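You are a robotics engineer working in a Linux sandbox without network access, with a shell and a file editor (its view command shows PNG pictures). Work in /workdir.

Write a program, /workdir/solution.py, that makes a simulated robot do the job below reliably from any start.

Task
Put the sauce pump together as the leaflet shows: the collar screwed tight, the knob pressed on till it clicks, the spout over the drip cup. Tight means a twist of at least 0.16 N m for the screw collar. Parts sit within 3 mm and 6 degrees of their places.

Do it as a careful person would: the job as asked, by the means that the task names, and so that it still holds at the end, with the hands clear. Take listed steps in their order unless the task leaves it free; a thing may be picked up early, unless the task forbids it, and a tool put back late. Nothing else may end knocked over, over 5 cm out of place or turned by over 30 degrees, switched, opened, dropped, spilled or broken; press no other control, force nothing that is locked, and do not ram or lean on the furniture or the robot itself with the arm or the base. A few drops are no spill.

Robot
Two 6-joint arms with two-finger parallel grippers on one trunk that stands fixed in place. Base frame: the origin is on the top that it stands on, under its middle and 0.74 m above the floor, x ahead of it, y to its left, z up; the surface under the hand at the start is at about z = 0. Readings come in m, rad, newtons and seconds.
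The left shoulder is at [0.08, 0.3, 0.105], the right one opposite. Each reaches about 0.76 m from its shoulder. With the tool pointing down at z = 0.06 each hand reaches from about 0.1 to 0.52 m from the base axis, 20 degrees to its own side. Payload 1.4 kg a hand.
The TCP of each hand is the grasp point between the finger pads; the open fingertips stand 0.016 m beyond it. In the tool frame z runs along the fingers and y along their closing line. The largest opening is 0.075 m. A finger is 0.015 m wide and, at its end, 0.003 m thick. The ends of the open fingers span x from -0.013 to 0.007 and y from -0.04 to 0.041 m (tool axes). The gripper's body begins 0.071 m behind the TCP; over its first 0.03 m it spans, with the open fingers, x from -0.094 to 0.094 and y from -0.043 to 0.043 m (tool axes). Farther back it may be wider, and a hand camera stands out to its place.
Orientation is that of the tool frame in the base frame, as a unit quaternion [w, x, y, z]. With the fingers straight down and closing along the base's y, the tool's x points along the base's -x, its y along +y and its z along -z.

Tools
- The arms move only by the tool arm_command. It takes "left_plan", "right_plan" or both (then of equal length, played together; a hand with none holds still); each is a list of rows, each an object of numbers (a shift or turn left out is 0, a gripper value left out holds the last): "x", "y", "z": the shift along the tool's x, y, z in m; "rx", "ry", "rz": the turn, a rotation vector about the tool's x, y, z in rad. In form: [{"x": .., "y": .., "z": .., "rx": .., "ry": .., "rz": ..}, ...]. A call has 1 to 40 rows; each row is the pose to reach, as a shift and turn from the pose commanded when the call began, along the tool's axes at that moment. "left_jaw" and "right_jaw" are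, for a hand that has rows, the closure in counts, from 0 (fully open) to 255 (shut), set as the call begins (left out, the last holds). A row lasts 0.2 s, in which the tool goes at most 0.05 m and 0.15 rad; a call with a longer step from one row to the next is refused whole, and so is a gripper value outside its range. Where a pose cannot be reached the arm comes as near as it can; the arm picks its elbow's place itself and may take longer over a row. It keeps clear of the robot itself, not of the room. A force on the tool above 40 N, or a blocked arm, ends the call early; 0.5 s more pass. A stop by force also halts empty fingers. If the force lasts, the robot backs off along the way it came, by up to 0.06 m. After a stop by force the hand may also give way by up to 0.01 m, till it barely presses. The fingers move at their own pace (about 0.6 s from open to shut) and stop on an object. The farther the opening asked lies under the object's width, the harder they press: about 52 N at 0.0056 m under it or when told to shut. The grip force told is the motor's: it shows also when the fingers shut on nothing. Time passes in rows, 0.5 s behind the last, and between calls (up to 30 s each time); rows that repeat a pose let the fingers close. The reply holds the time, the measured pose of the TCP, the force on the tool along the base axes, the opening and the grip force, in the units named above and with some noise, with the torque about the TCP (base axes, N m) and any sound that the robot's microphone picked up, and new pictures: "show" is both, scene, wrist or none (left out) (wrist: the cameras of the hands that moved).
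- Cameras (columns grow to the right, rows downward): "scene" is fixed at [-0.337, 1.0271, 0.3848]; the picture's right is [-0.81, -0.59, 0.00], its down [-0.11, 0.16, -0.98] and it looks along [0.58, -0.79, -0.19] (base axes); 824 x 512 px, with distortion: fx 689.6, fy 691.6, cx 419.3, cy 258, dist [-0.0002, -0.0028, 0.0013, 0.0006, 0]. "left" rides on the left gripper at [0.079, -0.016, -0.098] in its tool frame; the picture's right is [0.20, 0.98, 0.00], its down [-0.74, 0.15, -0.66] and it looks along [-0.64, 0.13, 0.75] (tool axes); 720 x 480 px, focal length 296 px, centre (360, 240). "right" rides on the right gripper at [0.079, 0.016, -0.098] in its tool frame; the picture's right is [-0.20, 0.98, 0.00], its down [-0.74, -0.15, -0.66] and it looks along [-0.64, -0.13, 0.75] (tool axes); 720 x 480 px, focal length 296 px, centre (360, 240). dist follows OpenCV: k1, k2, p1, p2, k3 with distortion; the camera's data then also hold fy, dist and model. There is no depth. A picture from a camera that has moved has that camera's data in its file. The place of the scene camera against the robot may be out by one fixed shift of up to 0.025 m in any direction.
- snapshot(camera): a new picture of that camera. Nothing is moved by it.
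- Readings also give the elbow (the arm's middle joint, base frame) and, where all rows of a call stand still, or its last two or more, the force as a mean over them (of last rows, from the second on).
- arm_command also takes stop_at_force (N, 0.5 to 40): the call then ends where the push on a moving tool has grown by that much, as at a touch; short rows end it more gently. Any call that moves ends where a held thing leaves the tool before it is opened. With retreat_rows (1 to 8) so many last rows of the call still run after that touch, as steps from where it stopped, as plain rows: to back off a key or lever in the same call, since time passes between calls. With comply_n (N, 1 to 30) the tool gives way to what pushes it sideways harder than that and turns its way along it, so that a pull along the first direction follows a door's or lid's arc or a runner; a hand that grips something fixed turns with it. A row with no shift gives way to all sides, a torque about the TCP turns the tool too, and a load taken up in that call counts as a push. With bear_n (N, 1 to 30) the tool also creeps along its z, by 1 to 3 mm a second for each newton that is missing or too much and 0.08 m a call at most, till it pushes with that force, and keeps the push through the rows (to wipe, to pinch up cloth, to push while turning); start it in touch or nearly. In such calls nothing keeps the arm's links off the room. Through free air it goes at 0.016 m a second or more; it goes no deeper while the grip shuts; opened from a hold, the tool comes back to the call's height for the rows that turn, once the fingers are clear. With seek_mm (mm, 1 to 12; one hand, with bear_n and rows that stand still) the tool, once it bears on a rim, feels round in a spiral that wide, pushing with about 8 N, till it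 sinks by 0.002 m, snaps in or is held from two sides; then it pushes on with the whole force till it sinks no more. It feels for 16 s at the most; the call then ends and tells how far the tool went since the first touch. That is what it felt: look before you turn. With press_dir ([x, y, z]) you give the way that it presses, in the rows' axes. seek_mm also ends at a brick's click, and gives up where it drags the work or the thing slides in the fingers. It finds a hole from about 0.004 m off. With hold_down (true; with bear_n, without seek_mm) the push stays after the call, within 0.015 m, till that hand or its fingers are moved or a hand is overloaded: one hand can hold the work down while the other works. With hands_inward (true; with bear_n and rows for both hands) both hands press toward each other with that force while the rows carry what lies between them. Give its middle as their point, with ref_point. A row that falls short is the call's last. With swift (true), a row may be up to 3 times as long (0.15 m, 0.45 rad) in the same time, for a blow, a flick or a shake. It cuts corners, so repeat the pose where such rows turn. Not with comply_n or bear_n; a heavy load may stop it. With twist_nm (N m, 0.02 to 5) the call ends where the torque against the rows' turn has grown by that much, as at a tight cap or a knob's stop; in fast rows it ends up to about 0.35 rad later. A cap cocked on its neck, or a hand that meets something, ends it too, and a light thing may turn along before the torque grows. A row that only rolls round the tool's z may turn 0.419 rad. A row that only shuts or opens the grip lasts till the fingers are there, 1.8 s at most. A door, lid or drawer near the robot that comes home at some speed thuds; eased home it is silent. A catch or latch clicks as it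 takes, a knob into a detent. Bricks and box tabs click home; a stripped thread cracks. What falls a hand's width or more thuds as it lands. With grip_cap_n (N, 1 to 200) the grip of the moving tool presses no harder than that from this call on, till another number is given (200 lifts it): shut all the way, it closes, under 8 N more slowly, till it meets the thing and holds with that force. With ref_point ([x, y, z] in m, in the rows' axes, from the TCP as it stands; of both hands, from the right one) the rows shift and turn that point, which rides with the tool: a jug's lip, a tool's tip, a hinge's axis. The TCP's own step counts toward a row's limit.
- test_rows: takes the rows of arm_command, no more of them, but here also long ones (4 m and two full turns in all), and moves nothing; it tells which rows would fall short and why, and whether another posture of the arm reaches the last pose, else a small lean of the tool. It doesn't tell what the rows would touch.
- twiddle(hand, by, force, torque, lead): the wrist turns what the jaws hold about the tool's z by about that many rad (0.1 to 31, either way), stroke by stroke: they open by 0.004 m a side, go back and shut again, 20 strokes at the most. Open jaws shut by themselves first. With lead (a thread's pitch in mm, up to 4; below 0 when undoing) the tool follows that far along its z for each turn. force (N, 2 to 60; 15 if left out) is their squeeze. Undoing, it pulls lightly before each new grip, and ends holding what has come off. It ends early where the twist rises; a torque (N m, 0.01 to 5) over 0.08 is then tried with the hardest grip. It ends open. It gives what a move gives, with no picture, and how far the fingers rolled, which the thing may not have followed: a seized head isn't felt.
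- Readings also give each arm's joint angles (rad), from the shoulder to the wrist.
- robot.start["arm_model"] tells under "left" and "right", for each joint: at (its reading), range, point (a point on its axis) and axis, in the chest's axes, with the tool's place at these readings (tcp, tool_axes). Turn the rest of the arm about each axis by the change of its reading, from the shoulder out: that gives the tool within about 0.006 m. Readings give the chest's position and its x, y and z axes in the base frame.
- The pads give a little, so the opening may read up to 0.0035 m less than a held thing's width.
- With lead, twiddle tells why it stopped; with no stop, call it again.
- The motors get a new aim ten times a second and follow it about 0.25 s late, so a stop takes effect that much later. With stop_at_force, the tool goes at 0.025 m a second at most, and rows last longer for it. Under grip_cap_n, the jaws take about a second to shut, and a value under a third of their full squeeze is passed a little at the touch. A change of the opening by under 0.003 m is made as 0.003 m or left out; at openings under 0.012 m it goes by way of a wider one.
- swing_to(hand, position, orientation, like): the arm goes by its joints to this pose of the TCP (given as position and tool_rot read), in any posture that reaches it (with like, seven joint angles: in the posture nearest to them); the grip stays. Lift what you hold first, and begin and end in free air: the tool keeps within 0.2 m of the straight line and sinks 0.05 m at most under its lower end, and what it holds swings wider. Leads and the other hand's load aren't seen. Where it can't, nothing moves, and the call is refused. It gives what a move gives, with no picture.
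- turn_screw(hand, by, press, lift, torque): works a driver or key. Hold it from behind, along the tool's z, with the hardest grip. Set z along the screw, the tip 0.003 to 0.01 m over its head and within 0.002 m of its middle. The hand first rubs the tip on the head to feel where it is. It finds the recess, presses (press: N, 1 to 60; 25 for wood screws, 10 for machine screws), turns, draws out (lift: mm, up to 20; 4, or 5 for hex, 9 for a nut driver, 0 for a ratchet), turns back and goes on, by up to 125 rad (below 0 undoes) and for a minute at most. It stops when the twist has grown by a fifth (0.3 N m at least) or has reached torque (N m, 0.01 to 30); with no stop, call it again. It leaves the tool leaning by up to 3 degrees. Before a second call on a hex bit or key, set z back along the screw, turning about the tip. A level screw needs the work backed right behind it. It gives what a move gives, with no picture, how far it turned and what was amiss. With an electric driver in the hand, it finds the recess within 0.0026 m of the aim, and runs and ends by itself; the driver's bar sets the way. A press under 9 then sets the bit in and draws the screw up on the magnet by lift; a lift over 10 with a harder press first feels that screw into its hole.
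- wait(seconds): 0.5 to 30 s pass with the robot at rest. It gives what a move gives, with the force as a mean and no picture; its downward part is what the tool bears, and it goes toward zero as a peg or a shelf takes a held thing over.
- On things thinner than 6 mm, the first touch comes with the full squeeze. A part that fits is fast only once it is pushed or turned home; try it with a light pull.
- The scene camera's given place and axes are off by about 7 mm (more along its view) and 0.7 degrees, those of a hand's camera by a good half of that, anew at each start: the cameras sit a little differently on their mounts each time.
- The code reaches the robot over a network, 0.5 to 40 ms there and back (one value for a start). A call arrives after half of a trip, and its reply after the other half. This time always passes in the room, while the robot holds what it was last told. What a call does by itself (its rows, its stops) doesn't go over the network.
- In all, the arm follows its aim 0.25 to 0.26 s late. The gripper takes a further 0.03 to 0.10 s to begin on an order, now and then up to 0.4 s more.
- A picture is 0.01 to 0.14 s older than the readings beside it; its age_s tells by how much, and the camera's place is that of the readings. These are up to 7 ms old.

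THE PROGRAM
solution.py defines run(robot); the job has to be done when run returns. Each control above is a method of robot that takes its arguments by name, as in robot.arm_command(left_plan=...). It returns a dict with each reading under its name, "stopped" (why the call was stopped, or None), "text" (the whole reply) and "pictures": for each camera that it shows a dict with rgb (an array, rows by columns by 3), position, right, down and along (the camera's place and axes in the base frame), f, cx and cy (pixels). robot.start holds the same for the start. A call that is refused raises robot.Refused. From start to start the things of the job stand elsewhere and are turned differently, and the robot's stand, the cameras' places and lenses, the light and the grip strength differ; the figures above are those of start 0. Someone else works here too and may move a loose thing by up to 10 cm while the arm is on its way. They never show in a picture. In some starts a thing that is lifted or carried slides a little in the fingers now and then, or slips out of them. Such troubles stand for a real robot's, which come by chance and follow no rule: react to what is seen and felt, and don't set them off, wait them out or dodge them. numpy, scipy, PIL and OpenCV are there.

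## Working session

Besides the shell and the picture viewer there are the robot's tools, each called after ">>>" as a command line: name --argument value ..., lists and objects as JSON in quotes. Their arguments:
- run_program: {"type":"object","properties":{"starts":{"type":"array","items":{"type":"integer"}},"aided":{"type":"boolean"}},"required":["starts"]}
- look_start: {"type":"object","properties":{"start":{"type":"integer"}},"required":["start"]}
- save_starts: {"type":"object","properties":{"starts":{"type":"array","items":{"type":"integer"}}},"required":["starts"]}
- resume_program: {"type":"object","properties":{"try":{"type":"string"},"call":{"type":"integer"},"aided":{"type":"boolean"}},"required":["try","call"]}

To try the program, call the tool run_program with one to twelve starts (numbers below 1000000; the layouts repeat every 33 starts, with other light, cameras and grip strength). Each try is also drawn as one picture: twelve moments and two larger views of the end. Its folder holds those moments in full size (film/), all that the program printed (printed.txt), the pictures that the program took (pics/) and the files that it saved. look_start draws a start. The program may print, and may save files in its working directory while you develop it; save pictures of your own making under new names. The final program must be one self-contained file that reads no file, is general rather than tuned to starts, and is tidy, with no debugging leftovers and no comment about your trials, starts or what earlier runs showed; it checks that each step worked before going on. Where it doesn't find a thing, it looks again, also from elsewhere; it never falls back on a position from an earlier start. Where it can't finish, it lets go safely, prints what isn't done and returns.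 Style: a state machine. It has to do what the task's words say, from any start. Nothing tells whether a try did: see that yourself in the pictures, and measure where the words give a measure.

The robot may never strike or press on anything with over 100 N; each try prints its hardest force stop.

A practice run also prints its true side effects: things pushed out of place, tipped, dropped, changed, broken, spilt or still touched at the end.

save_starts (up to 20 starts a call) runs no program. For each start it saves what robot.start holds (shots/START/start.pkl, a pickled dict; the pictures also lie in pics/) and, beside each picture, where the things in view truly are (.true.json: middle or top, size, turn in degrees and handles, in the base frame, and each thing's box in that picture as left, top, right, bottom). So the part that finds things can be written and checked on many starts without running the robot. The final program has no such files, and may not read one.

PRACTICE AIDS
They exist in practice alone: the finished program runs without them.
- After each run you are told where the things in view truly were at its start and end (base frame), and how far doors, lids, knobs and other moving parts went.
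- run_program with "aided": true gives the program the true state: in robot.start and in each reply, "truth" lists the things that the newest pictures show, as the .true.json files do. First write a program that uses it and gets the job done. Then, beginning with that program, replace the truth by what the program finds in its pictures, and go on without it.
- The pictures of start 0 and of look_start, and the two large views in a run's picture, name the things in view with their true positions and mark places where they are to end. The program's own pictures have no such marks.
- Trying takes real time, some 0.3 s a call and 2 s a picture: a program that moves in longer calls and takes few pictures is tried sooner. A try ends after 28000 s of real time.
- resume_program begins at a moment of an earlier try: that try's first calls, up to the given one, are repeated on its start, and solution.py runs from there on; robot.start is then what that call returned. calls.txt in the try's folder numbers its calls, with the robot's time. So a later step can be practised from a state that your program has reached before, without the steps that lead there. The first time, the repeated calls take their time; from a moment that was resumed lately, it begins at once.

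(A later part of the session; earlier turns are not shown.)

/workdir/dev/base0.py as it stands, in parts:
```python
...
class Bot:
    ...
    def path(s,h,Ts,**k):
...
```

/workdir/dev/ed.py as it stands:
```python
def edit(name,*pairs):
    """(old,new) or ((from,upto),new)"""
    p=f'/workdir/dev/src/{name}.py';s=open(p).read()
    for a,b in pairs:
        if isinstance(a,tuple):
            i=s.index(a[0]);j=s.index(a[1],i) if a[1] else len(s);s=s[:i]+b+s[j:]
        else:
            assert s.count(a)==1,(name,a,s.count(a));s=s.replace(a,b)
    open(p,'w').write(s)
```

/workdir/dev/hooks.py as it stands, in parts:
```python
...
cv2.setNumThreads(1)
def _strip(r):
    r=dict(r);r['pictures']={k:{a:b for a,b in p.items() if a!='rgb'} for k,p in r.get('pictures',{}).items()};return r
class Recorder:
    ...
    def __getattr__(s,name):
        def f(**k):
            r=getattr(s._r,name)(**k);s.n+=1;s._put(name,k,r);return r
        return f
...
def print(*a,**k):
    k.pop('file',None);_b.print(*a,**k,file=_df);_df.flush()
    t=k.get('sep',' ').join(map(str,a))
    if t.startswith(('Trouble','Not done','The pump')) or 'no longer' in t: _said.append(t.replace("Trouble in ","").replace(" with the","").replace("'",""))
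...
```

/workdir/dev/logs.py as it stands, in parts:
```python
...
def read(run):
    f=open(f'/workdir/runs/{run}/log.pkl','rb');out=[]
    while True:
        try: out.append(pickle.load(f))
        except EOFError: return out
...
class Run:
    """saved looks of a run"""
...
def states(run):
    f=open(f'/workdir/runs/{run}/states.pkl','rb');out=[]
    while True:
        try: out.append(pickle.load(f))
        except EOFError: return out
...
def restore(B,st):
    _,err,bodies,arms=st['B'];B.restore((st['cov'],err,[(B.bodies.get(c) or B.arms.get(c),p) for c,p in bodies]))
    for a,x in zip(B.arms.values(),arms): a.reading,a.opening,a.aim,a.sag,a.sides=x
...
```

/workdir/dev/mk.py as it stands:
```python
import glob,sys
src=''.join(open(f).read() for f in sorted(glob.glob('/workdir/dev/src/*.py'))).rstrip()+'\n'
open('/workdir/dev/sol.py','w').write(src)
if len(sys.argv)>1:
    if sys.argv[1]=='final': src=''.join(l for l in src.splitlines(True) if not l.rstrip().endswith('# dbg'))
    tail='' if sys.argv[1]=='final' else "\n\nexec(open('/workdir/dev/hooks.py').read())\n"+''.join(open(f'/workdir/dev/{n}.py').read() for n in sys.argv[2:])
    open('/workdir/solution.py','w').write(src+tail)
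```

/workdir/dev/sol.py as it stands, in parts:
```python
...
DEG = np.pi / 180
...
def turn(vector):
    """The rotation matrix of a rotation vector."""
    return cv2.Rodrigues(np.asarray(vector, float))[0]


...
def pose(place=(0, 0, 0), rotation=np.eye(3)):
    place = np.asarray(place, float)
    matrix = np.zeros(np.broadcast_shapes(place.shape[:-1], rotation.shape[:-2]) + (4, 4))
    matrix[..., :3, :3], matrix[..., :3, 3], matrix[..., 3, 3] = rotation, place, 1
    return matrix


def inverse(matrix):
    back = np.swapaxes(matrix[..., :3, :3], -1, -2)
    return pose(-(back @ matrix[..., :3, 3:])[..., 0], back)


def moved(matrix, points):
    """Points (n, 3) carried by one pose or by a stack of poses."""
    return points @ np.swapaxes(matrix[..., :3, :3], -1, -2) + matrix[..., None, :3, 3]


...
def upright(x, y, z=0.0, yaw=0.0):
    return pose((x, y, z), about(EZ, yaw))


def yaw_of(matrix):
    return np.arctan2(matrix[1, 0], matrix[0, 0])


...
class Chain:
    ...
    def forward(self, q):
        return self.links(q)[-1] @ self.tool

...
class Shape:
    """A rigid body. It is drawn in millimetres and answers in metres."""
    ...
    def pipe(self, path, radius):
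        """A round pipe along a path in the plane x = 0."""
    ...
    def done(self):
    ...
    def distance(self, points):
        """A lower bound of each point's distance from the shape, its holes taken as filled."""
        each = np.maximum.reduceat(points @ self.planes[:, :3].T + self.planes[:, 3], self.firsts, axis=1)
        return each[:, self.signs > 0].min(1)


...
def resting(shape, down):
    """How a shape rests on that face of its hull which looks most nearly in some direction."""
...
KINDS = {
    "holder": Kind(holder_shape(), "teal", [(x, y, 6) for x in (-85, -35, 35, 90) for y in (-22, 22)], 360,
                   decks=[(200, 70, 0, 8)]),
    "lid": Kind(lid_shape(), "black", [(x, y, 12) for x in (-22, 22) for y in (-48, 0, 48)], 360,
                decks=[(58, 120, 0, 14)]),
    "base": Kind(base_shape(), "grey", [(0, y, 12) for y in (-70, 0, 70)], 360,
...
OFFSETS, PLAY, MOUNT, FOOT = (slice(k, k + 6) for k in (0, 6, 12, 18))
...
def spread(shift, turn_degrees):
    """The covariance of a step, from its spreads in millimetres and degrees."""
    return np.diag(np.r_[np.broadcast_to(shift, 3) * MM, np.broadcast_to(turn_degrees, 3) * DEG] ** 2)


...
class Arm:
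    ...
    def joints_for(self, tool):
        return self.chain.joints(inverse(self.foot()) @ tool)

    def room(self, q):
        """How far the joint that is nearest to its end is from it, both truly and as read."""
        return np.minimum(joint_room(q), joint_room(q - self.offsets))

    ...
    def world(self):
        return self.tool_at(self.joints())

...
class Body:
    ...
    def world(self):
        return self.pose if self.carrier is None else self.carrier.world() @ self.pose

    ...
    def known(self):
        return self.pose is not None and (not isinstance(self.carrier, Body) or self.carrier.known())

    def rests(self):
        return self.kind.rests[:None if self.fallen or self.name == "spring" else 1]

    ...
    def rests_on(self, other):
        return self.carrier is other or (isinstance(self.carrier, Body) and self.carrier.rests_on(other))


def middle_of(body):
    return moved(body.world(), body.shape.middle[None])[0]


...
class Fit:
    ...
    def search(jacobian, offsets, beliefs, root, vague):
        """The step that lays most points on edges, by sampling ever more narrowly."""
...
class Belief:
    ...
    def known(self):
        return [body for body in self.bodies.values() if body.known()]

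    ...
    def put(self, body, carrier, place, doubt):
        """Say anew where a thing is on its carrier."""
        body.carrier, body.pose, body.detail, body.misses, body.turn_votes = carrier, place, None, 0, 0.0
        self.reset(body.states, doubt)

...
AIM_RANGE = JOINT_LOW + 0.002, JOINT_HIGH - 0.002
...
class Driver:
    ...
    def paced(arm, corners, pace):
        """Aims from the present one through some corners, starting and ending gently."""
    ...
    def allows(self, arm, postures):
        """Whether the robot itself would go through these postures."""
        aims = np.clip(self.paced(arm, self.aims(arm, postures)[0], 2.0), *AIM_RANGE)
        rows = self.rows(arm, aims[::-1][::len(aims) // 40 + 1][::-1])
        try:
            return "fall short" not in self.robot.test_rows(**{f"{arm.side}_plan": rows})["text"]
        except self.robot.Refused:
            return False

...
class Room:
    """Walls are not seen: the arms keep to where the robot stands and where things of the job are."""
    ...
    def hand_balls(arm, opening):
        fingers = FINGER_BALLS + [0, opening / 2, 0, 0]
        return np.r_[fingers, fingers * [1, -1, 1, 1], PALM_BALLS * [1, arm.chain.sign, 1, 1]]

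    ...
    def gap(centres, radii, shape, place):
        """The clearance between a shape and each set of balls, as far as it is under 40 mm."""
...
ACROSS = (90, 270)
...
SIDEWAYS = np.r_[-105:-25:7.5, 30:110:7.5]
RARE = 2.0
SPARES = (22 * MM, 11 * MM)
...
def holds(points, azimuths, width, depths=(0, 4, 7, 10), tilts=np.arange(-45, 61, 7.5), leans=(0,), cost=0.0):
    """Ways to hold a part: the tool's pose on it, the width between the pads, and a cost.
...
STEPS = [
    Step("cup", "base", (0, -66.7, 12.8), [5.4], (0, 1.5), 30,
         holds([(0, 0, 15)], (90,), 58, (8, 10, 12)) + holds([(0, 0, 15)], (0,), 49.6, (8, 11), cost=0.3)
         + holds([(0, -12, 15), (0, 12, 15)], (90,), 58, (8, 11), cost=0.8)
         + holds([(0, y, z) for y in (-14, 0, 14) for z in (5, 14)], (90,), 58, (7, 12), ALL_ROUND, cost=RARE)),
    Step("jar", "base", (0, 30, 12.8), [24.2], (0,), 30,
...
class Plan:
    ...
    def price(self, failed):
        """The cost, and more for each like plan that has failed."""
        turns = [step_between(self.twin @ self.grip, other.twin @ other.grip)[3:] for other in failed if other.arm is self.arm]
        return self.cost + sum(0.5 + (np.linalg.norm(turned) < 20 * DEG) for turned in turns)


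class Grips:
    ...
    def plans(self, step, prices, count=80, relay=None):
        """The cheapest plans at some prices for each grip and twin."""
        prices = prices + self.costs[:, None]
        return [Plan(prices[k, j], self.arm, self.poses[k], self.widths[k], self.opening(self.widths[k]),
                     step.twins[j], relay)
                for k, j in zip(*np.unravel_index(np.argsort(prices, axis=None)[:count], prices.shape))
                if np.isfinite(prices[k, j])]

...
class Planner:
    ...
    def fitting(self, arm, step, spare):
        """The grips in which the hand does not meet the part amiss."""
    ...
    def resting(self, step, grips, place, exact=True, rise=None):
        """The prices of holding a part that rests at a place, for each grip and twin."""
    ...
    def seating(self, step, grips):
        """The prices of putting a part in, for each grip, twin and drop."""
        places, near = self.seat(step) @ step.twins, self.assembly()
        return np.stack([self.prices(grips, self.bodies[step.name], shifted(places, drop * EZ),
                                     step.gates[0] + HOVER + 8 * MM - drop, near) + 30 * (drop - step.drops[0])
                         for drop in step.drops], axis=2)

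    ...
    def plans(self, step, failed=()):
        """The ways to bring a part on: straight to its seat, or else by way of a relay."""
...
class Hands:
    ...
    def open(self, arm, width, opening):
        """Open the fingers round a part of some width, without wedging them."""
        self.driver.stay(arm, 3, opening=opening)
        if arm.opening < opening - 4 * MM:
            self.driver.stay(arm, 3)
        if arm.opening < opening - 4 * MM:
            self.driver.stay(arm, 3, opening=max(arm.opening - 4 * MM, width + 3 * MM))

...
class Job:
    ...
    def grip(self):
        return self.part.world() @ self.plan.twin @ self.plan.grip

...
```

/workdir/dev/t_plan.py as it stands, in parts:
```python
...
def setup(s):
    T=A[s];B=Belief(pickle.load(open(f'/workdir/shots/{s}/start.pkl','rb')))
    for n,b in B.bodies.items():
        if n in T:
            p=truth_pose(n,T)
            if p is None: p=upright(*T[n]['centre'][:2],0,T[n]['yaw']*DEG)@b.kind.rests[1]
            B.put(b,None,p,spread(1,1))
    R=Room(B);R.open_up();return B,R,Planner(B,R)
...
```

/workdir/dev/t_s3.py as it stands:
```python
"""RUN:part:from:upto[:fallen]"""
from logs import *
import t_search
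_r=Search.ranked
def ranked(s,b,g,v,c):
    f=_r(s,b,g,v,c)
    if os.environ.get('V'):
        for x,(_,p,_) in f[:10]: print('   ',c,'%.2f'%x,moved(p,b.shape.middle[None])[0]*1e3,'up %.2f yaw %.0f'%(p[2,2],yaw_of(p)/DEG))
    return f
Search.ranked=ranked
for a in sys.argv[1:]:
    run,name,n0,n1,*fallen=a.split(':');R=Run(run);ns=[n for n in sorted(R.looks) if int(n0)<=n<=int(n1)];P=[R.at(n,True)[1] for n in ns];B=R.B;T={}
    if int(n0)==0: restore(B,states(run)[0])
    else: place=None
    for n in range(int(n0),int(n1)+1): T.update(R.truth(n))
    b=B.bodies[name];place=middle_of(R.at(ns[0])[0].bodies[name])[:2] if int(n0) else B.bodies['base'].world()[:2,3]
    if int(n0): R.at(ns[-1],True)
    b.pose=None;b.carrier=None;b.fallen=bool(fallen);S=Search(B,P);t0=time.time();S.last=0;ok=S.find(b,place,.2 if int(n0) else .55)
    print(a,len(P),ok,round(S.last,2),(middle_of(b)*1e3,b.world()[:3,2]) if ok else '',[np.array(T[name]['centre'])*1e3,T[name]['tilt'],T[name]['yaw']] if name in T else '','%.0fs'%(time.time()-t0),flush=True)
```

View /tmp/v/a.jpg

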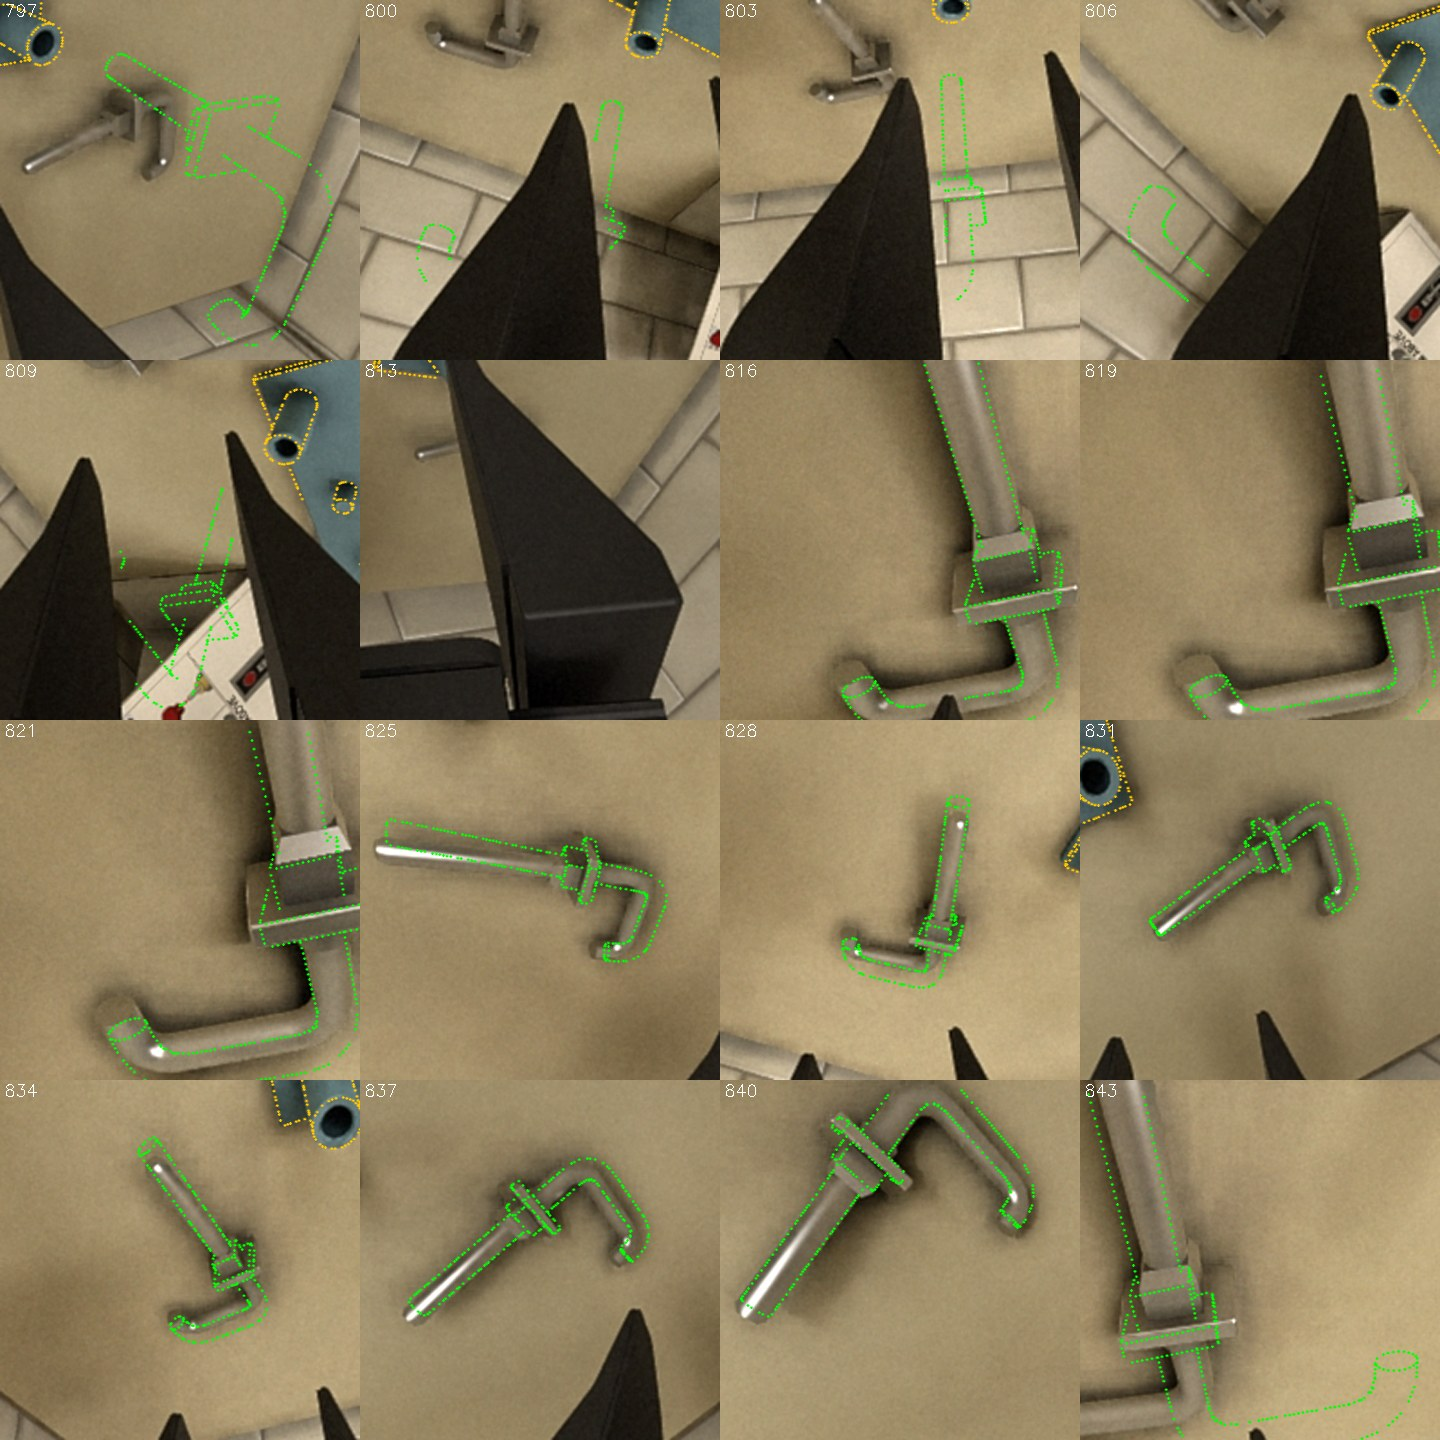

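```bash
cd /workdir/dev; export OMP_NUM_THREADS=1; cat > x.py <<'E'
from ed import edit
edit('c_models',('[(1, -0.07, -0.08), (-1, -0.07, -0.08)]','[(1, 0, 0.17), (-1, 0, 0.17)]'))
E
python x.py; python mk.py; python -c "
from logs import *
for r in KINDS['spout'].rests: print(r[:3,2],r[2,:3],moved(r,KINDS['spout'].shape.middle[None])*1e3)"; (python t_s3.py 024_start10:spout:793:813:f 024_start10:spout:822:840:f 024_start7:spout:3215:3235:f  024_start7:spout:3215:3296:f > /tmp/o1 2>&1 &); ONLY=spout timeout 500 python t_fall.py 1 2 3 4 5 6 7 8 9 10 11 12 | sed 's/.*| //'; cat /tmp/o1
```

```text
[0. 0. 1.] [0. 0. 1.] [[  0.  -28.6  69. ]]
[ 0.98  0.   -0.18] [-0.98  0.   -0.18] [[ 0.    0.   16.79]]
[-0.98  0.   -0.18] [ 0.98 -0.   -0.18] [[ 0.    0.   16.79]]
spo1 r9>1.0 r2 1s
spo1 r15>-0.2 r14>-0.2 r14>-0.2 r14>-0.2 r14>-0.2 3s
spo1 r9>-0.2 l5 2s
spo2 r9>-0.2 l5 1s
spo1 r10>-0.2 r5 1s
spo1 r10>-0.2 r5 1s
spo2 NONE(0.44,-0.17) 0s
spo1 l10>-0.2 l5 1s
spo1 r12>1.0 r2 0s
spo2 r12>-0.2 l7 2s
spo1 r13>-0.2 l7 1s
spo2 r12>1.0 l4 0s
024_start10:spout:793:813:f 6 True 0.21 (array([ 485.77, -402.76,   15.99]), array([ 0.97,  0.16, -0.18])) [array([ 482., -400.,   17.]), 100, -172.0] 5s
024_start10:spout:822:840:f 6 True 0.21 (array([ 486.46, -406.34,   18.2 ]), array([ 0.97,  0.16, -0.17])) [array([ 482., -400.,   17.]), 100, -172.0] 5s
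024_start7:spout:3215:3235:f 6 True 0.17 (array([ 443.42, -115.56,   13.5 ]), array([ 0.83,  0.53, -0.17])) [array([ 441., -114.,   17.]), 100, -149.0] 6s
```

```bash
cd /workdir/dev; export OMP_NUM_THREADS=1; cat /tmp/o1 | tail -1; cat > x.py <<'E'
from ed import edit
edit('i_planner',('''(0, 180), 12, (8, 12), SIDEWAYS, cost=RARE)),''','''(0, 180), 12, (8, 12), SIDEWAYS, cost=RARE)
         + holds([(0, -36, 132)], ACROSS, 12, (11, 13), np.arange(-45, 46, 15), (-105, -90, -75, 75, 90, 105), RARE)),'''))
E
python x.py; python mk.py; cat > t_why.py <<'E'
from t_plan import *
st=STEPS[-1]
for s in map(int,sys.argv[1:]):
    rng=np.random.default_rng(s);B,R,P=setup(s)
    for x in STEPS[:-1]: B.put(B.bodies[x.name],B.bodies[x.carrier],x.seat,spread(1,1))
    b=B.bodies['spout'];at0=b.world()[:2,3];out=[]
    for trial in range(4):
        at=at0+(B.bodies['base'].world()[:2,3]-at0)*rng.uniform(0,.7)
        for k in range(50):
            r=rng.integers(1,3);p=upright(*(at+rng.normal(size=2)*.05),0,rng.uniform(0,6.3))@b.kind.rests[r];pts=moved(p,b.shape.points[::10])
            if min(o.shape.distance(moved(inverse(o.world()),pts)).min() for o in B.known() if o is not b)>.005: break
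        B.put(b,None,p,spread(1,1));b.fallen=True;txt=''
        for k in range(4):
            pl=sorted(P.plans(st),key=lambda p:p.cost)
            if not pl:
                hands=[P.fitting(arm,st,SPARES[1]) for arm in B.arms.values()]
                txt+=' NONE(%.2f,%.2f) takes %s puts %s'%(*middle_of(b)[:2],[int(np.isfinite(P.resting(st,g,b.world())).sum()) for g in hands],[int(np.isfinite(P.seating(st,g).min((1,2))).sum()) for g in hands]);break
            p=pl[0];txt+=' %s%.0f'%(p.arm.side[0],p.cost)
            if p.relay is None: break
            txt+='>%.1f'%p.relay[2,2];B.put(b,None,p.relay,spread(1,1))
        out.append(txt)
    print(s,' |'.join(out),flush=True)
E
(python t_why.py 1 2 3 4 5 6 > /tmp/o1 &) ; python t_why.py 7 8 9 10 11 12; sleep 5; cat /tmp/o1
```

```text
024_start7:spout:3215:3296:f 26 True 0.2 (array([ 446.59, -112.97,   16.53]), array([ 0.85,  0.5 , -0.17])) [array([ 441., -114.,   17.]), 100, -149.0] 10s
7  l15>-0.2 r14>-0.2 r14>-0.2 r14>-0.2 | NONE(0.46,-0.03) takes [0, 0] puts [19, 55] | l15>-0.2 l13>1.0 l2 | r9>1.0 l2
8  r11>-0.2 r5 | r5 | r12>1.0 r3 | r14>1.0 r3
9  r11>1.0 r2 | NONE(0.37,-0.63) takes [0, 0] puts [47, 3] | r13>1.0 r2 | r15>-0.2 l7
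10  r10>1.0 r2 | l7 | r9 | r10>1.0 r3
11  r12>-0.2 l7 | r12>1.0 r3 | r9>1.0 r2 | r12>-0.2 l7
12  r12>1.0 l4 | r11>1.0 l4 | r15>-0.2 r14>-0.2 r14>-0.2 r14>-0.2 | r11>1.0 l4
1  r15>-0.2 l9 | NONE(0.48,-0.21) takes [0, 0] puts [41, 36] | r12>1.0 r2 | r19>-0.2 r7
2  r10>1.0 r2 | r12>-0.2 r7 | r13>-0.2 r7 | r12>-0.2 r7
3  r11>-0.2 l5 | r8 | r9>-0.2 l5 | NONE(0.37,0.14) takes [0, 0] puts [36, 40]
4  r10>-0.2 l5 | r10>-0.2 l5 | r9>-0.2 l5 | r14>-0.2 r9
5  r14>1.0 r3 | r10>-0.2 r5 | r5 | NONE(0.63,-0.43) takes [0, 0] puts [48, 39]
6  l14>-0.2 l7 | r11>-0.2 r6 | r6 | r12>-0.2 r5
```

```bash
cd /workdir/dev; export OMP_NUM_THREADS=1; cat t_plan.py | tail -20; (python t_plan.py $(seq 0 15) > /tmp/o1 2>&1 &) ; python t_plan.py $(seq 16 31) > /tmp/o2 2>&1; sleep 8; cat /tmp/o1 /tmp/o2 | cut -c1-170
```

```text
            B.put(b,None,p,spread(1,1))
    R=Room(B);R.open_up();return B,R,Planner(B,R)
if __name__=='__main__':
  for s in map(int,sys.argv[1:]):
    B,R,P=setup(s);out=[];t=time.time()
    if not B.bodies['base'].known(): continue
    for st in STEPS:
        b=B.bodies[st.name]
        if b.known() and (st.name!='spout' or B.bodies['holder'].known()):
            pl=sorted(P.plans(st),key=lambda p:p.cost)
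            if pl:
                p=pl[0];tilt=np.arctan2(-p.grip[2,0],-p.grip[2,2])/DEG
                out.append('%s %s%.1f/%d%s'%(st.name[:3],p.arm.side[0],p.cost,tilt,'*' if p.relay is not None else ''))
            else: out.append(st.name[:3]+' NONE')
        B.put(b,B.bodies[st.carrier],st.seat,spread(1,1))
        if st.rest:
            pl=sorted(P.fastenings(st),key=lambda p:p.cost)
            if pl: p=pl[0];out.append('[%s%.1f/%d]'%(p.arm.side[0],p.cost,np.arctan2(-p.grip[2,0],-p.grip[2,2])/DEG))
            else: out.append('[NONE]')
    print(s,'%ds'%(time.time()-t),' '.join(out),flush=True)
0 8s cup r1.8/29 jar l0.1/7 lid l4.9/7* bar l1.4/22 bal l1.2/14 spr l3.4/-45 plu r0.8/29 col r1.5/29 [l1.2/14] rin r2.0/29 kno l0.5/22 [l1.7/22] spo r7.2/29*
1 8s cup r0.7/0 jar l0.4/14 lid l1.6/-14 bar r2.9/37 bal r3.6/22 spr l0.9/22 plu l0.7/29 col l1.0/22 [l1.5/14] rin l2.2/29 kno r1.1/29 [l2.2/22] spo r1.4/37
2 7s cup l1.0/0 jar l0.2/7 lid l1.5/22 bar l1.6/22 spr r2.6/-29 plu r0.4/22 col r2.4/-37 [l1.2/14] rin l1.9/22 kno l1.7/37 [l1.8/22] spo r1.6/29
3 8s cup l0.6/0 jar l0.2/7 lid l1.4/14 bar l1.6/22 bal l1.9/22 spr l1.9/37 plu l0.4/22 col l1.0/22 [l1.2/14] rin l2.5/-22 kno r2.0/45 [l1.7/22] spo r2.1/29
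4 9s cup l0.7/0 jar l0.1/7 lid l4.7/-7* bar l1.4/22 bal r2.8/-29 spr r0.8/22 plu r0.4/22 col l1.1/22 [l1.2/14] rin r2.6/22 kno r0.7/22 [l1.7/22] spo r1.9/15
5 7s cup r1.4/-7 jar r1.3/29 lid r4.6/0* bar r1.8/29 bal r1.6/22 spr r2.0/29 plu r0.7/29 col r1.4/29 [r2.2/22] rin r2.0/29 kno r0.9/29 [r3.1/29] spo r3.0/30
6 9s cup l11.2/-22* jar l0.3/7 lid l1.9/22 bar l1.5/22 spr r2.6/37 plu l0.4/22 col l1.0/22 [l1.2/14] rin r1.7/22 [l1.7/22] spo r6.2/14*
7 7s cup l0.9/0 jar l0.4/14 lid l0.9/7 bar l1.4/22 bal l1.2/14 spr l0.7/14 plu l0.3/14 col l2.8/-29 [l1.2/14] rin l1.6/22 kno l0.5/22 [l1.7/22] spo l3.0/29
8 9s cup r0.7/7 jar l0.1/7 lid l3.8/7 bar l1.4/22 bal r1.7/14 spr r0.9/22 plu r0.4/22 col l1.1/22 [l1.2/14] rin r1.6/22 kno r0.7/22 [l1.7/22] spo r1.1/29
9 8s cup r3.6/-29 jar r0.0/7 lid r1.4/7 bar r1.4/22 bal r4.6/-29 spr r0.7/14 plu r0.7/29 col r1.2/22 [r1.3/14] rin r3.0/14 kno r0.8/29 [r2.0/22] spo r1.7/29
10 9s cup l0.6/7 jar l0.1/7 lid l4.7/0* bar l1.6/22 bal l2.5/14 spr l1.1/14 plu r0.4/22 col r2.4/-37 [l1.2/14] rin r2.6/29 kno l0.5/22 [l1.7/22] spo r6.4/14*
11 11s cup r1.0/0 jar r0.3/14 lid l3.0/37 bar r1.7/29 bal r4.2/37 spr r1.2/29 plu r0.7/29 col r1.6/29 [r2.2/22] rin r2.1/29 kno r1.0/29 [r3.0/29] spo r1.6/29
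12 6s cup l0.6/-7 jar l0.1/0 lid l1.3/14 bar l1.7/29 bal l2.0/22 spr l0.9/22 plu r2.0/37 col l1.3/22 [l1.8/14] rin l2.1/29 kno l1.1/29 [l3.2/29] spo r3.6/30
13 12s cup l0.6/0 jar l0.3/14 lid l1.3/14 bar l1.4/22 bal l2.2/22 spr l1.3/22 plu l0.4/22 col r4.2/45 [l1.2/14] rin l1.7/22 kno l1.6/22 [l1.7/22] spo r2.4/29
14 8s cup l2.3/0 jar l0.7/22 lid l1.1/7 bar l1.3/22 bal l1.2/14 spr l0.6/14 plu l1.2/22 col l1.1/22 [l1.2/14] rin l1.6/22 kno l0.6/22 [l1.7/22] spo r2.7/14
15 9s cup l0.5/0 jar l0.4/22 lid l1.2/14 bar l1.4/22 bal l1.7/22 plu l1.3/22 col l1.1/22 [l1.2/14] rin r4.5/45 kno r2.3/45 [l1.7/22] spo l2.0/29
16 8s cup l0.6/0 jar l0.5/22 lid l1.9/14 bar l1.5/22 bal l3.0/37 spr l1.5/29 plu r0.6/22 col r1.4/29 [l1.2/14] rin l1.6/22 kno r0.8/29 [l1.7/22] spo r1.6/14
17 6s cup l0.6/0 jar l0.2/14 lid l1.8/7 bar l1.4/22 bal l1.2/14 spr l1.3/29 plu l0.4/22 col l1.2/22 [l1.2/14] kno l0.5/22 [l1.7/22] spo l2.1/29
18 6s cup r0.9/14 jar l3.6/45 lid r1.1/14 bar l3.2/45 bal r2.2/14 spr r0.6/14 plu r0.3/14 col r1.0/22 [r1.2/14] rin r2.3/29 [r1.7/22] spo r1.0/29
19 6s cup r1.4/-22 jar l3.4/0* lid r1.3/7 bar r1.3/22 bal r1.2/14 spr r1.1/14 plu r0.4/14 [r1.2/14] kno r3.5/22 [r1.7/22] spo r1.0/29
20 8s cup l0.7/0 jar l1.0/29 lid l2.4/-22 bar r2.2/37 bal r1.8/22 spr r1.4/29 plu r0.7/29 col r2.6/-29 [r2.3/22] rin r2.2/29 kno r1.1/29 [r3.2/29] spo r0.9/29
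21 6s cup l0.7/-7 jar l0.2/14 lid l1.5/14 bar l1.3/22 spr l1.0/22 plu l0.7/22 col l1.9/-22 [l1.2/14] kno r3.2/52 [l1.7/22] spo l1.7/15
22 9s cup r5.0/29 jar l2.8/7* lid r1.0/7 bar r1.3/22 bal r1.5/14 spr r3.5/-45 plu r0.4/14 col r1.0/22 [r1.2/14] rin r1.7/22 kno r0.9/22 [r1.8/22] spo r5.9/0*
23 10s cup l0.7/7 jar l0.5/14 lid l4.5/-22 bar l1.4/22 bal r1.2/14 spr r0.6/14 plu r0.3/14 col r1.2/22 [r1.2/14] rin r1.7/22 kno r1.0/29 [r1.7/22] spo r5.9/14*
24 10s cup l0.7/0 jar l1.8/29 lid l1.1/7 bar l1.4/22 bal r4.3/45 spr l1.2/22 plu l2.5/45 [l1.2/14] rin l1.6/22 kno l0.5/22 [l1.7/22] spo l2.0/29
25 9s cup r0.6/0 jar l0.1/7 lid l2.5/29 bar l1.5/22 bal r1.5/22 spr l1.1/22 plu r0.7/29 col l1.0/22 [l1.2/14] rin l1.6/22 kno l1.0/29 [l1.7/22] spo r1.6/29
26 7s cup r0.5/0 jar l0.9/22 lid r2.8/37 bal r2.3/-22 spr r0.8/14 plu r0.5/22 col r2.1/22 [r1.2/14] rin r1.6/22 kno r2.4/-37 [r1.7/22] spo r1.0/29
27 17s cup l0.6/0 jar l0.9/0 lid l4.7/0* bar l1.4/22 bal l2.2/-22 spr l0.6/14 plu l1.2/-22 col r4.2/-7* [l1.2/14] rin r5.3/0* kno l1.7/37 [l1.7/22] spo l2.0/15
28 7s cup r2.1/14 jar r0.1/7 lid r2.3/7 bar r1.4/22 bal r1.3/14 spr r0.6/14 plu r0.4/14 col r2.6/-29 [r1.2/14] rin r1.6/22 kno r0.9/29 [r1.8/22] spo r5.7/14*
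29 7s cup l0.7/0 jar l0.1/7 lid l4.8/0* bar l1.8/29 bal l2.0/22 spr r2.0/29 col l1.1/22 [l1.3/14] rin r2.1/29 kno l0.8/29 [l2.0/22] spo r1.5/29
30 7s cup r1.0/14 jar r1.7/29 lid l4.2/0* bar r1.3/22 spr r0.6/14 plu r0.3/14 col r1.1/22 [r1.2/14] rin r1.7/22 kno r0.5/22 [r1.7/22] spo r1.0/29
31 13s cup l1.0/14 jar l0.8/22 lid l4.5/0* bar l1.3/22 bal l2.0/14 spr l0.7/14 plu l0.3/14 col r5.0/-22* [l1.2/14] rin l1.6/22 kno l0.6/22 [l1.7/22] spo l2.1/29
```

```bash
cd /workdir/dev; export OMP_NUM_THREADS=1; cat > x.py <<'E'
from logs import *
for run in ('024_start11','024_start9','023_start6'):
    R=Run(run);B=R.B;st=states(run)[0];restore(B,st);room=Room(B);room.ground,room.fence=st['ground'],st['fence'];P=Planner(B,room)
    print(run,middle_of(B.bodies['cup'])*1e3,yaw_of(B.bodies['cup'].world())/DEG,'base',B.bodies['base'].world()[:2,3]*1e3,[l.strip() for l in open(R.dir+'/dbg.txt') if ' cup ' in l and 'cost' in l][:3])
    pl=P.plans(STEPS[0])
    for side in B.arms:
        for p in sorted([p for p in pl if p.arm.side==side],key=lambda p:p.cost)[:3]:
            t=B.bodies['cup'].world()@p.twin@p.grip;print('  ',side,'%.1f'%p.cost,t[:3,3]*1e3,t[:3,2],p.width,p.relay is not None)
import t_plan
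for s in (11,6,22): B=t_plan.setup(s)[0];print(s,middle_of(B.bodies['cup'])*1e3)
E
python x.py
```

```text
024_start11 [ 58.   140.71   9.91] 74.19057262737175 base [395.38 -82.31] ['cup right cost 0.9 tilt 0 relay False', 'cup right cost 1.0 tilt 0 relay False', 'cup right cost 1.5 tilt 23 relay False']
   left 4.6 [ 52.13 142.27  23.05] [ 0.59 -0.16 -0.79] 0.058 False
   left 4.7 [ 50.95 142.59  24.64] [ 0.59 -0.16 -0.79] 0.058 False
   left 4.9 [ 53.3  141.95  21.46] [ 0.59 -0.16 -0.79] 0.058 False
   right 1.0 [ 58.99 140.33  23.04] [-0.12  0.04 -0.99] 0.058 False
   right 1.0 [ 57.98 140.61  23.11] [ 0.    0.01 -1.  ] 0.058 False
   right 1.0 [ 57.98 140.61  23.11] [ 0.    0.01 -1.  ] 0.058 False
024_start9 [  27.39 -131.23    9.82] 127.51135238409249 base [ 232.3  -297.05] ['cup right cost 3.3 tilt 23 relay False', 'cup right cost 3.5 tilt 22 relay False']
   right 3.6 [  31.05 -128.49   26.11] [-0.3  -0.23 -0.92] 0.058 False
   right 3.6 [  23.76 -134.08   26.1 ] [ 0.3   0.24 -0.92] 0.058 False
   right 3.9 [  22.64 -134.94   25.4 ] [ 0.4   0.31 -0.87] 0.058 False
023_start6 [175.46 270.39   9.81] 85.08707409258074 base [357.14  32.86] ['cup left cost 6.7 tilt 23 relay True', 'cup left cost 2.1 tilt 15 relay False']
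   left 6.8 [175.22 267.25  22.38] [ 0.03  0.39 -0.92] 0.049600000000000005 True
   left 7.7 [175.22 267.25  22.38] [ 0.03  0.39 -0.92] 0.049600000000000005 True
   left 8.2 [175.22 267.25  22.38] [ 0.03  0.39 -0.92] 0.049600000000000005 True
   right 9.7 [174.73 261.61  21.64] [ 0.07  0.8  -0.6 ] 0.049600000000000005 True
   right 14.2 [174.73 261.61  21.64] [ 0.07  0.8  -0.6 ] 0.049600000000000005 True
11 [ 57.  142.    9.8]
6 [173.  270.    9.8]
22 [121.    4.    9.8]
```

```bash
cd /workdir/dev; export OMP_NUM_THREADS=1; cp x.py x2.py; cat > x.py <<'E'
from ed import edit
edit('c_models',
('''    """The trunk, the plates under the two arms, and the room that the robot leaves over these."""''','''    """The trunk and the plates under the two arms."""'''),
('''        shape.pipe([(60, y - 80, 30), (60, y + 80, 30)], 32)
    return shape.done()
''','''    return shape.done()


def feet_shape():
    """The room that the robot leaves round the feet of its arms, going by its own readings."""
    shape = Shape()
    for y in (-300, 300):
        shape.pipe([(60, y - 80, 30), (60, y + 80, 30)], 32)
    return shape.done()
'''))
edit('h_room',
('''AROUND_THINGS = 0.17
''','''AROUND_THINGS = 0.17
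FEET = feet_shape()
'''),
('''        for body in self.belief.known():
            if not body.rests_on(arm)''','''        own = self.hand_balls(arm, opening)
        far = np.minimum(far, self.gap(moved(arm.chain.forward(q - arm.offsets), own[:, :3]), own[:, 3], FEET, np.eye(4)))
        for body in self.belief.known():
            if not body.rests_on(arm)'''))
E
python x.py; python mk.py; python x2.py
```

```text
024_start11 [ 58.   140.71   9.91] 74.19057262737175 base [395.38 -82.31] ['cup right cost 0.9 tilt 0 relay False', 'cup right cost 1.0 tilt 0 relay False', 'cup right cost 1.5 tilt 23 relay False']
   left 6.4 [ 52.13 142.27  23.05] [ 0.59 -0.16 -0.79] 0.058 False
   left 6.5 [ 53.3  141.95  21.46] [ 0.59 -0.16 -0.79] 0.058 False
   left 6.9 [ 50.95 142.59  24.64] [ 0.59 -0.16 -0.79] 0.058 False
   right 1.1 [ 58.99 140.33  23.04] [-0.12  0.04 -0.99] 0.058 False
   right 1.2 [ 57.98 140.61  23.11] [ 0.    0.01 -1.  ] 0.058 False
   right 1.2 [ 59.98 140.05  22.83] [-0.25  0.08 -0.97] 0.058 False
024_start9 [  27.39 -131.23    9.82] 127.51135238409249 base [ 232.3  -297.05] ['cup right cost 3.3 tilt 23 relay False', 'cup right cost 3.5 tilt 22 relay False']
   right 3.6 [  31.05 -128.49   26.11] [-0.3  -0.23 -0.92] 0.058 False
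   right 3.9 [  23.76 -134.08   26.1 ] [ 0.3   0.24 -0.92] 0.058 False
   right 4.1 [  32.16 -127.63   25.42] [-0.4  -0.3  -0.87] 0.058 False
023_start6 [175.46 270.39   9.81] 85.08707409258074 base [357.14  32.86] ['cup left cost 6.7 tilt 23 relay True', 'cup left cost 2.1 tilt 15 relay False']
   left 6.8 [175.22 267.25  22.38] [ 0.03  0.39 -0.92] 0.049600000000000005 True
   left 7.6 [175.22 267.25  22.38] [ 0.03  0.39 -0.92] 0.049600000000000005 True
   left 8.2 [175.22 267.25  22.38] [ 0.03  0.39 -0.92] 0.049600000000000005 True
   right 9.7 [174.73 261.61  21.64] [ 0.07  0.8  -0.6 ] 0.049600000000000005 True
   right 14.2 [174.73 261.61  21.64] [ 0.07  0.8  -0.6 ] 0.049600000000000005 True
11 [ 57.  142.    9.8]
6 [173.  270.    9.8]
22 [121.    4.    9.8]
```

```bash
cd /workdir/dev; export OMP_NUM_THREADS=1; cat > x.py <<'E'
from logs import *
for run,ns in (('024_start11',(89,98,106,110)),('024_start9',(89,))):
  R=Run(run)
  for n in ns:
    m=max(x for x in R.looks if x<n);B=R.at(m,True)[0];arm=B.arms['right'];room=Room(B);name,k,r=R.L[n];print(run,n,m,r['text'][:150]);print(' offsets',arm.offsets/DEG,'sag',arm.sag/DEG,'foot',arm.error[FOOT]*1e3,'true',arm.world()[:3,3]*1e3,'read',arm.chain.forward(arm.reading)[:3,3]*1e3,'aim',arm.chain.forward(arm.aim)[:3,3]*1e3,'open',arm.opening)
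    for row in k['right_plan'][:4]:
        tool=arm.chain.forward(arm.aim)@pose([row[x] for x in 'xyz'],turn(np.array([row[x] for x in ('rx','ry','rz')])))
        own=room.hand_balls(arm,arm.opening);c=moved(tool,own[:,:3]);d=FEET.distance(c)-own[:,3];print('   ',tool[:3,3]*1e3,'gap %.0f'%(d.min()*1e3),c[d.argmin()]*1e3)
E
python x.py
```

```text
024_start11 89 88 right hand would fall short: row 1, 2 (row 1: the arm would meet the robot's body; short by 0.028 m and 0.017 rad; no clear posture reaches the last p
 offsets [-0.13  0.6   0.38  2.69  0.56 -0.87] sag [-0.02 -0.4   0.3  -0.22  0.02 -0.11] foot [ 12.85  -0.04  -1.42  -1.85 -16.7   -0.  ] true [ 57.76 139.83  67.13] read [ 40.7 152.3  75.7] aim [ 41.54 153.95  78.43] open 0.075
    [ 39.37 155.7   44.25] gap 15 [ 26.95 202.88  68.69]
    [ 39.42 151.87  52.87] gap 20 [ 41.44 194.96  75.94]
024_start11 98 97 right hand would fall short: row 1, 2 (row 1: the arm would meet the robot's body; short by 0.029 m and 0.017 rad; no clear posture reaches the last p
 offsets [-0.2   0.57  0.38  2.67  0.41 -0.89] sag [-0.08  0.11 -0.    0.15 -0.18 -0.14] foot [ 12.9   -0.09  -1.45  -2.17 -16.52  -0.  ] true [ 57.93 140.53  69.51] read [ 42.3 154.3  79.4] aim [ 43.48 155.53  76.84] open 0.075
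    [ 41.11 157.23  43.5 ] gap 13 [ 54.09 198.66  79.2 ]
    [ 40.27 153.66  52.25] gap 20 [ 53.47 195.41  87.51]
024_start11 106 105 right hand would fall short: row 1, 2 (row 1: the arm would meet the robot's body; short by 0.033 m and 0.0 rad; no clear posture reaches the last pos
 offsets [-0.23  0.55  0.44  2.67  0.28 -0.9 ] sag [ 0.37 -0.27  1.06 -1.05  0.56  1.01] foot [ 12.91  -0.1   -1.36  -2.25 -16.45  -0.  ] true [ 77.79 135.29  64.92] read [ 62.6 148.7  74.3] aim [ 62.12 149.08  69.68] open 0.075
    [ 48.85 153.48  39.3 ] gap 16 [ 57.08 196.19  80.14]
    [ 44.05 151.14  48.91] gap 20 [ 40.64 195.69  80.25]
024_start11 110 105 right hand would fall short: row 14 (row 14: the arm would meet the robot's body; short by 0.004 m and 0.035 rad; no clear posture reaches the last po
 offsets [-0.23  0.55  0.44  2.67  0.28 -0.9 ] sag [ 0.37 -0.27  1.06 -1.05  0.56  1.01] foot [ 12.91  -0.1   -1.36  -2.25 -16.45  -0.  ] true [ 77.79 135.29  64.92] read [ 62.6 148.7  74.3] aim [ 62.12 149.08  69.68] open 0.075
    [ 62.91 143.66  66.49] gap 29 [ 65.38 189.6   95.84]
    [ 62.68 134.48  61.46] gap 33 [ 76.57 181.01  86.36]
    [ 60.57 126.62  57.4 ] gap 32 [ 85.13 179.94  93.63]
    [ 57.   120.52  54.23] gap 42 [ 98.   185.32 102.58]
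024_start9 89 88 right hand would fall short: row 1, 2 (row 1: the arm would meet the robot's body; short by 0.016 m and 0.0 rad; no clear posture reaches the last pos
 offsets [ 0.37 -0.02  0.71 -3.43 -1.35  1.87] sag [ 0.16 -0.54  0.4   0.16  0.13  0.29] foot [ -8.34  -2.55   4.16  -4.67 -11.19   0.  ] true [   8.34 -143.23   67.3 ] read [  26.1 -142.    71.5] aim [  27.14 -141.29   71.23] open 0.075
    [  36.18 -133.85   40.74] gap 12 [  25.73 -200.32   55.95]
    [  42.87 -133.73   49.02] gap 12 [  32.25 -200.06   64.7 ]
```

```bash
cd /workdir/dev; export OMP_NUM_THREADS=1; python - <<'E'
from logs import *
import re,collections
c=collections.Counter()
for d in sorted(glob.glob('/workdir/runs/0[12]*_start*')):
    try: L=read(os.path.basename(d))
    except Exception: continue
    for name,k,r in L:
        if name=='test_rows': c[re.sub(r'[-\d.]+(, [\d]+)*','#',r['text'])[:260]]+=1
for k,v in c.most_common(14): print(v,k)
E
```

```text
Traceback (most recent call last):
  File "<stdin>", line 7, in <module>
ValueError: too many values to unpack (expected 3)
```

```bash
cd /workdir/dev; export OMP_NUM_THREADS=1; python - <<'E'
from logs import *
import re,collections
c=collections.Counter()
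for d in sorted(glob.glob('/workdir/runs/02*_start*')):
    try: L=read(os.path.basename(d))
    except Exception: continue
    for name,k,r in L:
        if name=='test_rows': c[re.sub(r'[-\d.]+(, [\d]+)*','#',r['text'])[:260]]+=1
for k,v in c.most_common(14): print(v,k)
E
```

```text
3513 every row is in reach
2207 right hand would fall short: row # (row #: joint # at its end (# is at the shoulder); short by # m and # rad; another posture of the arm reaches the last pose)
45 left hand would fall short: row # (row #: joint # at its end (# is at the shoulder); short by # m and # rad; another posture of the arm reaches the last pose)
26 right hand would fall short: row # (row #: the arm would meet the other arm; short by # m and # rad; no clear posture reaches the last pose from here; it does with the tool turned by [###] rad about the base axes)
12 right hand would fall short: row # (row #: the arm would meet the robot's body; short by # m and # rad; no clear posture reaches the last pose from here; it does with the tool turned by [##, #] rad about the base axes)
11 right hand would fall short: row # (row #: the arm would meet the robot's body; short by # m and # rad; no clear posture reaches the last pose from here)
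10 right hand would fall short: row # (row #: the arm would meet the other arm; short by # m and # rad; another posture of the arm reaches the last pose)
6 right hand would fall short: row # (row #: the arm would meet the other arm; short by # m and # rad; no clear posture reaches the last pose from here; it does with the tool turned by [#, #, #] rad about the base axes)
6 right hand would fall short: row # (row #: the arm would meet the robot's body; short by # m and # rad; no clear posture reaches the last pose from here; it does with the tool turned by [###] rad about the base axes)
2 right hand would fall short: row # (row #: the arm would meet the robot's body; short by # m and # rad; no clear posture reaches the last pose from here; it does with the tool turned by [#, #, #] rad about the base axes)
1 left hand would fall short: row # (row #: the arm can't take that pose from this posture; short by # m and # rad; another posture of the arm reaches the last pose)
```

```bash
cd /workdir/dev; export OMP_NUM_THREADS=1; python - <<'E'
from logs import *
import re,collections
c=collections.Counter()
for d in sorted(glob.glob('/workdir/runs/02*_start*')):
    try: L=read(os.path.basename(d))
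    except Exception: continue
    for name,k,r in L:
        if name=='test_rows' and 'at its end' in r['text']: c[os.path.basename(d),re.search(r'joint \d',r['text'])[0]]+=1
print(c)
E
cat > x.py <<'E'
from ed import edit
edit('g_driver',
('''    def allows(self, arm, postures):
        """Whether the robot itself would go through these postures."""
        aims = np.clip(self.paced(arm, self.aims(arm, postures)[0], 2.0), *AIM_RANGE)
        rows = self.rows(arm, aims[::-1][::len(aims) // 40 + 1][::-1])
        try:
            return "fall short" not in self.robot.test_rows(**{f"{arm.side}_plan": rows})["text"]
        except self.robot.Refused:
            return False
''','''    def verdict(self, arm, postures):
        """What the robot says of a way through some postures."""
        aims = np.clip(self.paced(arm, self.aims(arm, postures)[0], 2.0), *AIM_RANGE)
        rows = self.rows(arm, aims[::-1][::len(aims) // 40 + 1][::-1])
        try:
            return self.robot.test_rows(**{f"{arm.side}_plan": rows})["text"]
        except self.robot.Refused:
            return "the rows would fall short"

    def allows(self, arm, postures):
        return "fall short" not in self.verdict(arm, postures)

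    def forbids(self, arm, tool):
        """Whether the robot finds a pose too near to its own body, by whatever way."""
        text = self.verdict(arm, [arm.joints_for(tool)])
        return "robot's body" in text and "no clear posture" in text
'''))
edit('k_job',
('''        self.plan = min(plans, key=lambda plan: plan.price(self.failed_plans))
''','''        plans.sort(key=lambda plan: plan.price(self.failed_plans))
        for self.plan in plans:
            if not (self.failed_plans and self.driver.forbids(self.arm, self.grip())):
                break
'''))
E
python x.py; python mk.py; cat hooks.py | grep -n "def f" 
```

```text
Counter({('020_start8', 'joint 5'): 2048, ('020_start8', 'joint 4'): 73, ('020_start19', 'joint 6'): 48, ('020_start25', 'joint 6'): 44, ('020_start8', 'joint 6'): 16, ('020_start10', 'joint 4'): 13, ('020_start19', 'joint 4'): 9, ('020_start25', 'joint 4'): 1})
13:        def f(**k):
```

```bash
cd /workdir/dev; export OMP_NUM_THREADS=1; cat > x.py <<'E'
from ed import edit
edit('k_job',
('''        for self.plan in plans:
            if not (self.failed_plans and self.driver.forbids(self.arm, self.grip())):
                break
''','''        self.plan = next((plan for plan in plans if not self.failed_plans
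                          or not self.driver.forbids(plan.arm, self.part.world() @ plan.twin @ plan.grip)), plans[0])
'''))
s=open('hooks.py').read()
s=s.replace("""            r=getattr(s._r,name)(**k);s.n+=1""","""            if _time.time()-_T0>85*60: raise RuntimeError('practice time cap')
            r=getattr(s._r,name)(**k);s.n+=1""").replace("def _strip(r):","_T0=_time.time()\ndef _strip(r):")
open('hooks.py','w').write(s)
E
python x.py; python mk.py; python mk.py dev devrun; cat smoke.py | head -30; timeout 500 python smoke.py | tail -5; ls
```

```text
import pickle,runpy,os,sys
os.makedirs('/tmp/smoke',exist_ok=True);os.chdir('/tmp/smoke')
class Done(BaseException): pass
class R:
    start=pickle.load(open('/workdir/shots/3/start.pkl','rb'))
    class Refused(Exception): pass
    def __getattr__(s,n): raise Done
try: runpy.run_path('/workdir/solution.py')['run'](R())
except Done: print('smoke ok')
smoke ok
__pycache__
ba0.py
base0.py
cal10.pkl
cal2.py
cal_008_start0.pkl
cal_008_start10.pkl
cal_008_start3.pkl
cams10.pkl
devrun.py
dims.py
ed.py
expl.py
fba.pkl
fba.py
fing.py
fit2_a.pkl
fit2_b.pkl
hand0.py
hand1.py
hooks.py
hooks_bak.py
kin0.py
kin1.py
lag.py
lag2.py
lag3.py
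lag4.py
layouts.pkl
loc.pkl
loc.py
logs.py
mba.py
mba1.pkl
mba2.pkl
mba2.py
mba3.pkl
mba3.py
mba4.pkl
mba4.py
mk.py
old_sol.py
pics.py
refit.py
rep.py
replay.py
rough.pkl
rough.py
seg.sh
selfc.py
show.py
smoke.py
sol.py
src
src_019
src_019b
src_020
src_022
src_023
src_024
surv.py
t1.py
t2.py
t_bias.py
t_cal.py
t_coil.py
t_col.py
t_cover.py
t_cover2.py
t_err.py
t_fall.py
t_fit.py
t_fit2.py
t_flip.py
t_gate.py
t_helix.py
t_hold.py
t_key.py
t_meet.py
t_meet2.py
t_meet3.py
t_plan.py
t_rival.py
t_route.py
t_s2.py
t_s3.py
t_search.py
t_self.py
t_slide.py
t_spr.py
t_trace.py
t_true.py
t_turn.py
t_turn2.py
t_v.py
t_why.py
t_why2.py
th10.pkl
touch.py
x.py
x2.py
```

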